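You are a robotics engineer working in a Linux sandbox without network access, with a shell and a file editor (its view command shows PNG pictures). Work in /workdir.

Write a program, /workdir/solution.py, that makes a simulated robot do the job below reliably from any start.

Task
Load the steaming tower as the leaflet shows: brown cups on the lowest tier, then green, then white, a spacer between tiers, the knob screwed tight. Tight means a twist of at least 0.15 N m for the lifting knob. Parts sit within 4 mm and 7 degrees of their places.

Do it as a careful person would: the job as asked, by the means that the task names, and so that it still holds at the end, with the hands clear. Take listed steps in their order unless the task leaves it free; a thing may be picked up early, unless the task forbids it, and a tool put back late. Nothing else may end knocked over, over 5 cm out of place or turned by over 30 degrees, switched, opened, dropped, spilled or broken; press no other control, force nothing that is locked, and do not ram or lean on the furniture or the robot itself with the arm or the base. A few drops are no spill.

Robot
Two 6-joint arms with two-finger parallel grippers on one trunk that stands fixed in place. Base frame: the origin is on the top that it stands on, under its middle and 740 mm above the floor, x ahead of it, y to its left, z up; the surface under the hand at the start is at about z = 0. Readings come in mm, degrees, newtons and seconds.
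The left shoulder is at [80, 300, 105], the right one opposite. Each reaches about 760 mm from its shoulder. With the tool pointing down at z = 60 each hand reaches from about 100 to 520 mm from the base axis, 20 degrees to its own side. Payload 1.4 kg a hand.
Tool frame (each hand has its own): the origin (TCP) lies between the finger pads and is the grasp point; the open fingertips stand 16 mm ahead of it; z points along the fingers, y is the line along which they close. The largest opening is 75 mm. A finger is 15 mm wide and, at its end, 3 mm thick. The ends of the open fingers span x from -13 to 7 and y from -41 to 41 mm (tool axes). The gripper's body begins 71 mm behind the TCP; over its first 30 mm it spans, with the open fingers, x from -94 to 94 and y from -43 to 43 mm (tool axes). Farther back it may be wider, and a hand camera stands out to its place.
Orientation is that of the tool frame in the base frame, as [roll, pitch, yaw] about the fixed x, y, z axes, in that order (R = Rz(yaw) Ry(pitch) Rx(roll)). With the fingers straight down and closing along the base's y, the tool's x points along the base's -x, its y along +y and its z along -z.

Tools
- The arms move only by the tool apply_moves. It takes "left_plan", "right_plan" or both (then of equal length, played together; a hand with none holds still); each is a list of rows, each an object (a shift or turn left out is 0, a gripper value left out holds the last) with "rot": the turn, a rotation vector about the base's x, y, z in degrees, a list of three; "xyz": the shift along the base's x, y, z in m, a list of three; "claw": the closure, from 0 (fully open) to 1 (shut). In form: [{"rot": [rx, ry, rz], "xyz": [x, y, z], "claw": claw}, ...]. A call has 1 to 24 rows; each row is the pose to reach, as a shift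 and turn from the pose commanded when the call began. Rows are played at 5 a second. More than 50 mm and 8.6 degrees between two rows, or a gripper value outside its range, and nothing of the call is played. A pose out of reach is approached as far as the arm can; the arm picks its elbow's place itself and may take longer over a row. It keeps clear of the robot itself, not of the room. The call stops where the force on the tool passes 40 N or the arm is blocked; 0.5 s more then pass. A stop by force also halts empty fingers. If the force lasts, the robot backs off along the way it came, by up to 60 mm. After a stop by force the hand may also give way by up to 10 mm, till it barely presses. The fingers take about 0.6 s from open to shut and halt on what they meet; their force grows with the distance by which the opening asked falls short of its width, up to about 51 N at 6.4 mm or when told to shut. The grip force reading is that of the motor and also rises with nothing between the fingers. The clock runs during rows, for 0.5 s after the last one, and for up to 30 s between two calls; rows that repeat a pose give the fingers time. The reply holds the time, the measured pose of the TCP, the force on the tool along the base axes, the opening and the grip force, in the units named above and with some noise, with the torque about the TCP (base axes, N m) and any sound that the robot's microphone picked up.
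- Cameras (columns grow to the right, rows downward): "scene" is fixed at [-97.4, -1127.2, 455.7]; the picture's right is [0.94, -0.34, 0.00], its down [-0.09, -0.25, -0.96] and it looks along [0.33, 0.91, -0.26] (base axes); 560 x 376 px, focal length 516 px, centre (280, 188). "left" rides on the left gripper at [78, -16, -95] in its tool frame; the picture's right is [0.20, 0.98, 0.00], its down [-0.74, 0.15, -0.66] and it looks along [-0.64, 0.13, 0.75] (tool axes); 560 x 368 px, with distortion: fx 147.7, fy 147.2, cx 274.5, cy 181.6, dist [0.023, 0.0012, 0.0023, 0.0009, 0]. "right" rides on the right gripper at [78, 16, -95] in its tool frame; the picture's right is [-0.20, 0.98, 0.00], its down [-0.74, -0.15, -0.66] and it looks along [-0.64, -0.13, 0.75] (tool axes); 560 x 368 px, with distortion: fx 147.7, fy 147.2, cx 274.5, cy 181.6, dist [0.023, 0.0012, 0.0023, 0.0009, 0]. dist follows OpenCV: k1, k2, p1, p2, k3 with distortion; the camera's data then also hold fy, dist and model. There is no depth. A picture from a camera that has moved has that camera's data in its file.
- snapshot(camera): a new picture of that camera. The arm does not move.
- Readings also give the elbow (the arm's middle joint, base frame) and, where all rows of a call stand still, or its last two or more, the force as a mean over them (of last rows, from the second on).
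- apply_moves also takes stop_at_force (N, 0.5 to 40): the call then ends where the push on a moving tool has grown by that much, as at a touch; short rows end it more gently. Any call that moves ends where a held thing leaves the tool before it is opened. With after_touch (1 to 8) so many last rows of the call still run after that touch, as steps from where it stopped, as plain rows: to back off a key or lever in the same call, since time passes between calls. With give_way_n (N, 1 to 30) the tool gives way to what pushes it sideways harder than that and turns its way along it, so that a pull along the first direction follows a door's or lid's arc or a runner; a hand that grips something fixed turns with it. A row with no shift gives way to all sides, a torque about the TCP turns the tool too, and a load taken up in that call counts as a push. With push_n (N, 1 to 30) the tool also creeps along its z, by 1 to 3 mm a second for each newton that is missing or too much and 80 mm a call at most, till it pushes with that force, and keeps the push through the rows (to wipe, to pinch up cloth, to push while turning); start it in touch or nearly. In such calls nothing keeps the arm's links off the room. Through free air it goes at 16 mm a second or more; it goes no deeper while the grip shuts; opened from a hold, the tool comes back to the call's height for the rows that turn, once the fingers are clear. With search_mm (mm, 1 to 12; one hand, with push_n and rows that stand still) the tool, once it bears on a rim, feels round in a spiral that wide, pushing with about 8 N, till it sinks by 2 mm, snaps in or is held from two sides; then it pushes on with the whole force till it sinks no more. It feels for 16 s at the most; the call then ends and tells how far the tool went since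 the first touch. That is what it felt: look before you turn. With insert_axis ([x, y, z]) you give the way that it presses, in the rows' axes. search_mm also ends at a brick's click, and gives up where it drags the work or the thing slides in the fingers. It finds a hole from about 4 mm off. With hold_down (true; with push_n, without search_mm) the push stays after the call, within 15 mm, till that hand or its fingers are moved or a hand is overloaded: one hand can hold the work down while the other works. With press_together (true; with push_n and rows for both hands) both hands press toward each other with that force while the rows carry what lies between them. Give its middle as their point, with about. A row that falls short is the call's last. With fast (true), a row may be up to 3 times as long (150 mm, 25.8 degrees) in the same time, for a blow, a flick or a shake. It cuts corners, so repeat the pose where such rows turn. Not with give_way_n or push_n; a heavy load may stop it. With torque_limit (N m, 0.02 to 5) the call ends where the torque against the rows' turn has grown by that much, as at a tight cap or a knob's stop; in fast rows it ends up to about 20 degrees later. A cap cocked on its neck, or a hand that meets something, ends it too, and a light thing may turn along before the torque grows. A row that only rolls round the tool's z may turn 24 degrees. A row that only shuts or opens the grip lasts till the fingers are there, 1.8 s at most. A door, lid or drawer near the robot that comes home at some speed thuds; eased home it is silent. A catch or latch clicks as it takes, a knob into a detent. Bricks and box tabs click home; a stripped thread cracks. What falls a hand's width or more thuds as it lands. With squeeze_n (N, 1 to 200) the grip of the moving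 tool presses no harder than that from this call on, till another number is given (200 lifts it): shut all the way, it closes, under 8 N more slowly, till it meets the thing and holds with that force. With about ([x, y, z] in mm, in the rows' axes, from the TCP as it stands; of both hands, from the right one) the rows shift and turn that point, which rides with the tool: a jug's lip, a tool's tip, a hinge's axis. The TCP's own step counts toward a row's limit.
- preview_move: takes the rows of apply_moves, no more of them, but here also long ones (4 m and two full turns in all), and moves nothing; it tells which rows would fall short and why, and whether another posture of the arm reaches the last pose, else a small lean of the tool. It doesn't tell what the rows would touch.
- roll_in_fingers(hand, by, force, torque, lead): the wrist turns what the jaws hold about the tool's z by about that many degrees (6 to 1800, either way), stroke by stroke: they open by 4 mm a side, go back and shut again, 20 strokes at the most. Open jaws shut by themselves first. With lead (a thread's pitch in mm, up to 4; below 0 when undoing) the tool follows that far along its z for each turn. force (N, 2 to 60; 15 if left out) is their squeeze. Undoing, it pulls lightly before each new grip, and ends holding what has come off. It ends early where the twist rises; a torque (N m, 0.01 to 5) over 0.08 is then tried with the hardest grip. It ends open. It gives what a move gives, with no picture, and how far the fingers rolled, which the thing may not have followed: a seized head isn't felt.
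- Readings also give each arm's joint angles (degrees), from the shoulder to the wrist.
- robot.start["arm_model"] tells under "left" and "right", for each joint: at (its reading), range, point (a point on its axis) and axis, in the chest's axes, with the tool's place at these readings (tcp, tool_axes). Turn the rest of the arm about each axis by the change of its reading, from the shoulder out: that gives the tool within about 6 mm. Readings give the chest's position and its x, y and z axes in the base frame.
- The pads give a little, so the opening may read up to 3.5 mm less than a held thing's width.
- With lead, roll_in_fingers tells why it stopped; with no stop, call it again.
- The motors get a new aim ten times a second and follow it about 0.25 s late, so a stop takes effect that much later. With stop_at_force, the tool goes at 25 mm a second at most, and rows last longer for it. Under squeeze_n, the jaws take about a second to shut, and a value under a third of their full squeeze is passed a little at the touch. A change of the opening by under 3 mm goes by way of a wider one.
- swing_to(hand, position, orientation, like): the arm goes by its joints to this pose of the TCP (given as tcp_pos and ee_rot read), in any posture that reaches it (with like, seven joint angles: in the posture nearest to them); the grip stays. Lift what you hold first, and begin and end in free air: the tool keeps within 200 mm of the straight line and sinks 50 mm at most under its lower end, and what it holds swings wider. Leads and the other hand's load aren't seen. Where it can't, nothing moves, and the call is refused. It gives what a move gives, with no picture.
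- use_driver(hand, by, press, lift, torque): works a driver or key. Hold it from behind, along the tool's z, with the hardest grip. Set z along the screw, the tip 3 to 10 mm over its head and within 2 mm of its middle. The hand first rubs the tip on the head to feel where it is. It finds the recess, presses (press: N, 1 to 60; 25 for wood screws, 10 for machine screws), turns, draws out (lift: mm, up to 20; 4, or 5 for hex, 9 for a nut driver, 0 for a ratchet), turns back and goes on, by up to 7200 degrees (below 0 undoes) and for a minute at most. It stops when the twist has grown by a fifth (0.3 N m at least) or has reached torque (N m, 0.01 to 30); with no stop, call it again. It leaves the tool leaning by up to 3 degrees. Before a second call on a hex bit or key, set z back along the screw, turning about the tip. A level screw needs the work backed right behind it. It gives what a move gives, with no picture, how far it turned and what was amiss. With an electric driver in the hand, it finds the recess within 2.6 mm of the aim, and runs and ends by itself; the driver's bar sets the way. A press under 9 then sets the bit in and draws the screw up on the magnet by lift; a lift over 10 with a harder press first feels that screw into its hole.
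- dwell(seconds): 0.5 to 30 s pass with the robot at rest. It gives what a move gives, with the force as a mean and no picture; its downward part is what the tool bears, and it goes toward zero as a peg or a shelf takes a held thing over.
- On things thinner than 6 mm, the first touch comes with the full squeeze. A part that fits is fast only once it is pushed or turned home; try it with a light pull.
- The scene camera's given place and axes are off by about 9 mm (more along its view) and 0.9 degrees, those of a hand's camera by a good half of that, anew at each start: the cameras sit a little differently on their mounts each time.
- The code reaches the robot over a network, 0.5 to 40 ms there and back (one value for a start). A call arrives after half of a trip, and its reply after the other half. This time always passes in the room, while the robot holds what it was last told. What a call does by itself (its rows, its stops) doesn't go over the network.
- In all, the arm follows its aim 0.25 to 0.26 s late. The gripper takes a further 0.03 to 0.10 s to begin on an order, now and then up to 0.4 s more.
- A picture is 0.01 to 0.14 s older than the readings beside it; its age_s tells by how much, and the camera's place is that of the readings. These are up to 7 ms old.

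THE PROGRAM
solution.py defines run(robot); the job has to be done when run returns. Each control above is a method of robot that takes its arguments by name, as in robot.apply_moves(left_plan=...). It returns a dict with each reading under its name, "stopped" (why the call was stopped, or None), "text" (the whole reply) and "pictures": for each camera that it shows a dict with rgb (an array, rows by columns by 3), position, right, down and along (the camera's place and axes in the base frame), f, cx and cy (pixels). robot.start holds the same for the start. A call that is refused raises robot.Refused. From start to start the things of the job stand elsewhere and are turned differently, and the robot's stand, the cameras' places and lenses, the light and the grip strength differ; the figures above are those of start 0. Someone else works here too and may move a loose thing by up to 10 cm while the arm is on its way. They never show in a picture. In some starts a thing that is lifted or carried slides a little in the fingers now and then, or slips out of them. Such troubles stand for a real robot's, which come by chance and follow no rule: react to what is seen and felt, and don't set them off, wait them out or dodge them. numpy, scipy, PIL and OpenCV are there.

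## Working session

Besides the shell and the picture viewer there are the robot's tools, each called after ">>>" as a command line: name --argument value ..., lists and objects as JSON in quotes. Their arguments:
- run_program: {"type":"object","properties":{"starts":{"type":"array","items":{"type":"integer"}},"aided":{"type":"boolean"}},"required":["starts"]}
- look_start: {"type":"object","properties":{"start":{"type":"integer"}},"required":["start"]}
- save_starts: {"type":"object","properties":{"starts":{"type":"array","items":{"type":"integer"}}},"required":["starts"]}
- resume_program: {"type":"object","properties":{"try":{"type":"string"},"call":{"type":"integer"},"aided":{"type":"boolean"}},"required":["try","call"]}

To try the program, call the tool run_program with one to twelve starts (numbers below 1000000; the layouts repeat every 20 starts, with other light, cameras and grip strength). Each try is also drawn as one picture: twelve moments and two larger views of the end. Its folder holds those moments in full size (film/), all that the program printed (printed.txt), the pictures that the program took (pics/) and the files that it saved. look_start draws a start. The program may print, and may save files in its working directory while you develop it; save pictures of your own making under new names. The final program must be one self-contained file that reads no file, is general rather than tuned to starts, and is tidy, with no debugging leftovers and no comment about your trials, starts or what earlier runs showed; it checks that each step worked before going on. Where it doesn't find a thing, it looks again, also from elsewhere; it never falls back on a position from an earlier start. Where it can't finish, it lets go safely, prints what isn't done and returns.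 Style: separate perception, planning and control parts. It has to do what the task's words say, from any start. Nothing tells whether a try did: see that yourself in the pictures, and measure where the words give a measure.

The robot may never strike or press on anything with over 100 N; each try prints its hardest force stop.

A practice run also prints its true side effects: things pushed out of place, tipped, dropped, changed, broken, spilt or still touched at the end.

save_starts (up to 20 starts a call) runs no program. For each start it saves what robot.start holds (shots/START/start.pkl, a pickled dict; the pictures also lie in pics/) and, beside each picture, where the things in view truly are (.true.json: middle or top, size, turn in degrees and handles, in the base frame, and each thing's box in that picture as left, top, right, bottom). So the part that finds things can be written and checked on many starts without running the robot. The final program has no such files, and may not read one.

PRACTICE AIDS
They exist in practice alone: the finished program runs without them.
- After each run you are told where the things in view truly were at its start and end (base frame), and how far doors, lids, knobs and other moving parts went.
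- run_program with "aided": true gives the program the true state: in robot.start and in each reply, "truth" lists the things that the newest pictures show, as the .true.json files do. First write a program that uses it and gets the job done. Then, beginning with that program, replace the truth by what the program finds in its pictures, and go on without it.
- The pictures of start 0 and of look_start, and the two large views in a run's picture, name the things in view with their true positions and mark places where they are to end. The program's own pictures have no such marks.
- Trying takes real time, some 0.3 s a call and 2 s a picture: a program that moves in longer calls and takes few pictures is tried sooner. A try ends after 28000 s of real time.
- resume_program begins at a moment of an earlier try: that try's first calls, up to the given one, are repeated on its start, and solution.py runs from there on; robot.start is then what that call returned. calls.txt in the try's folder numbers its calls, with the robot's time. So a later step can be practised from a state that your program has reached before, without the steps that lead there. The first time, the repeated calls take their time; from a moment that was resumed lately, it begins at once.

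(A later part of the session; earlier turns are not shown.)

View /workdir/dev/mbrown.png

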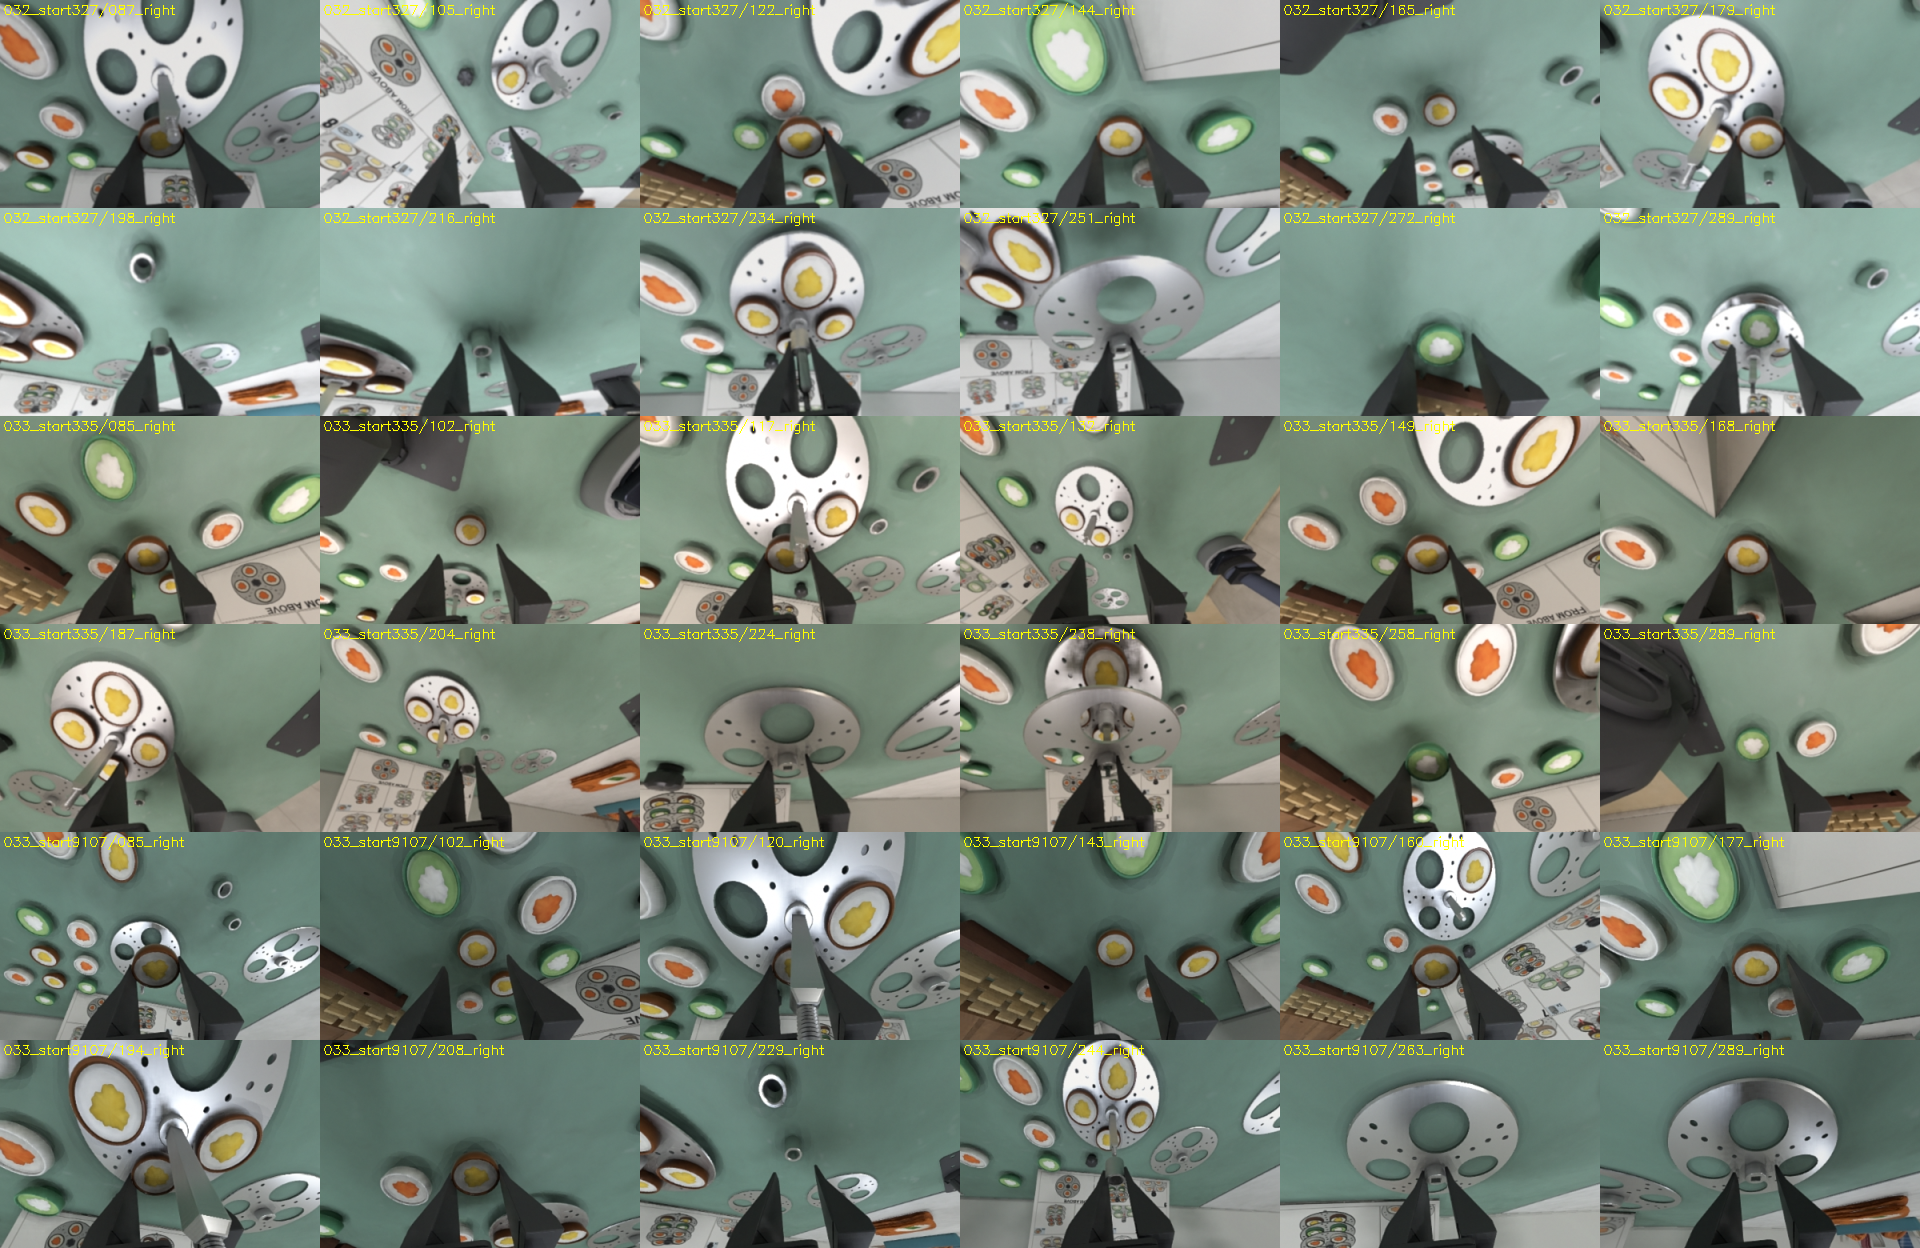

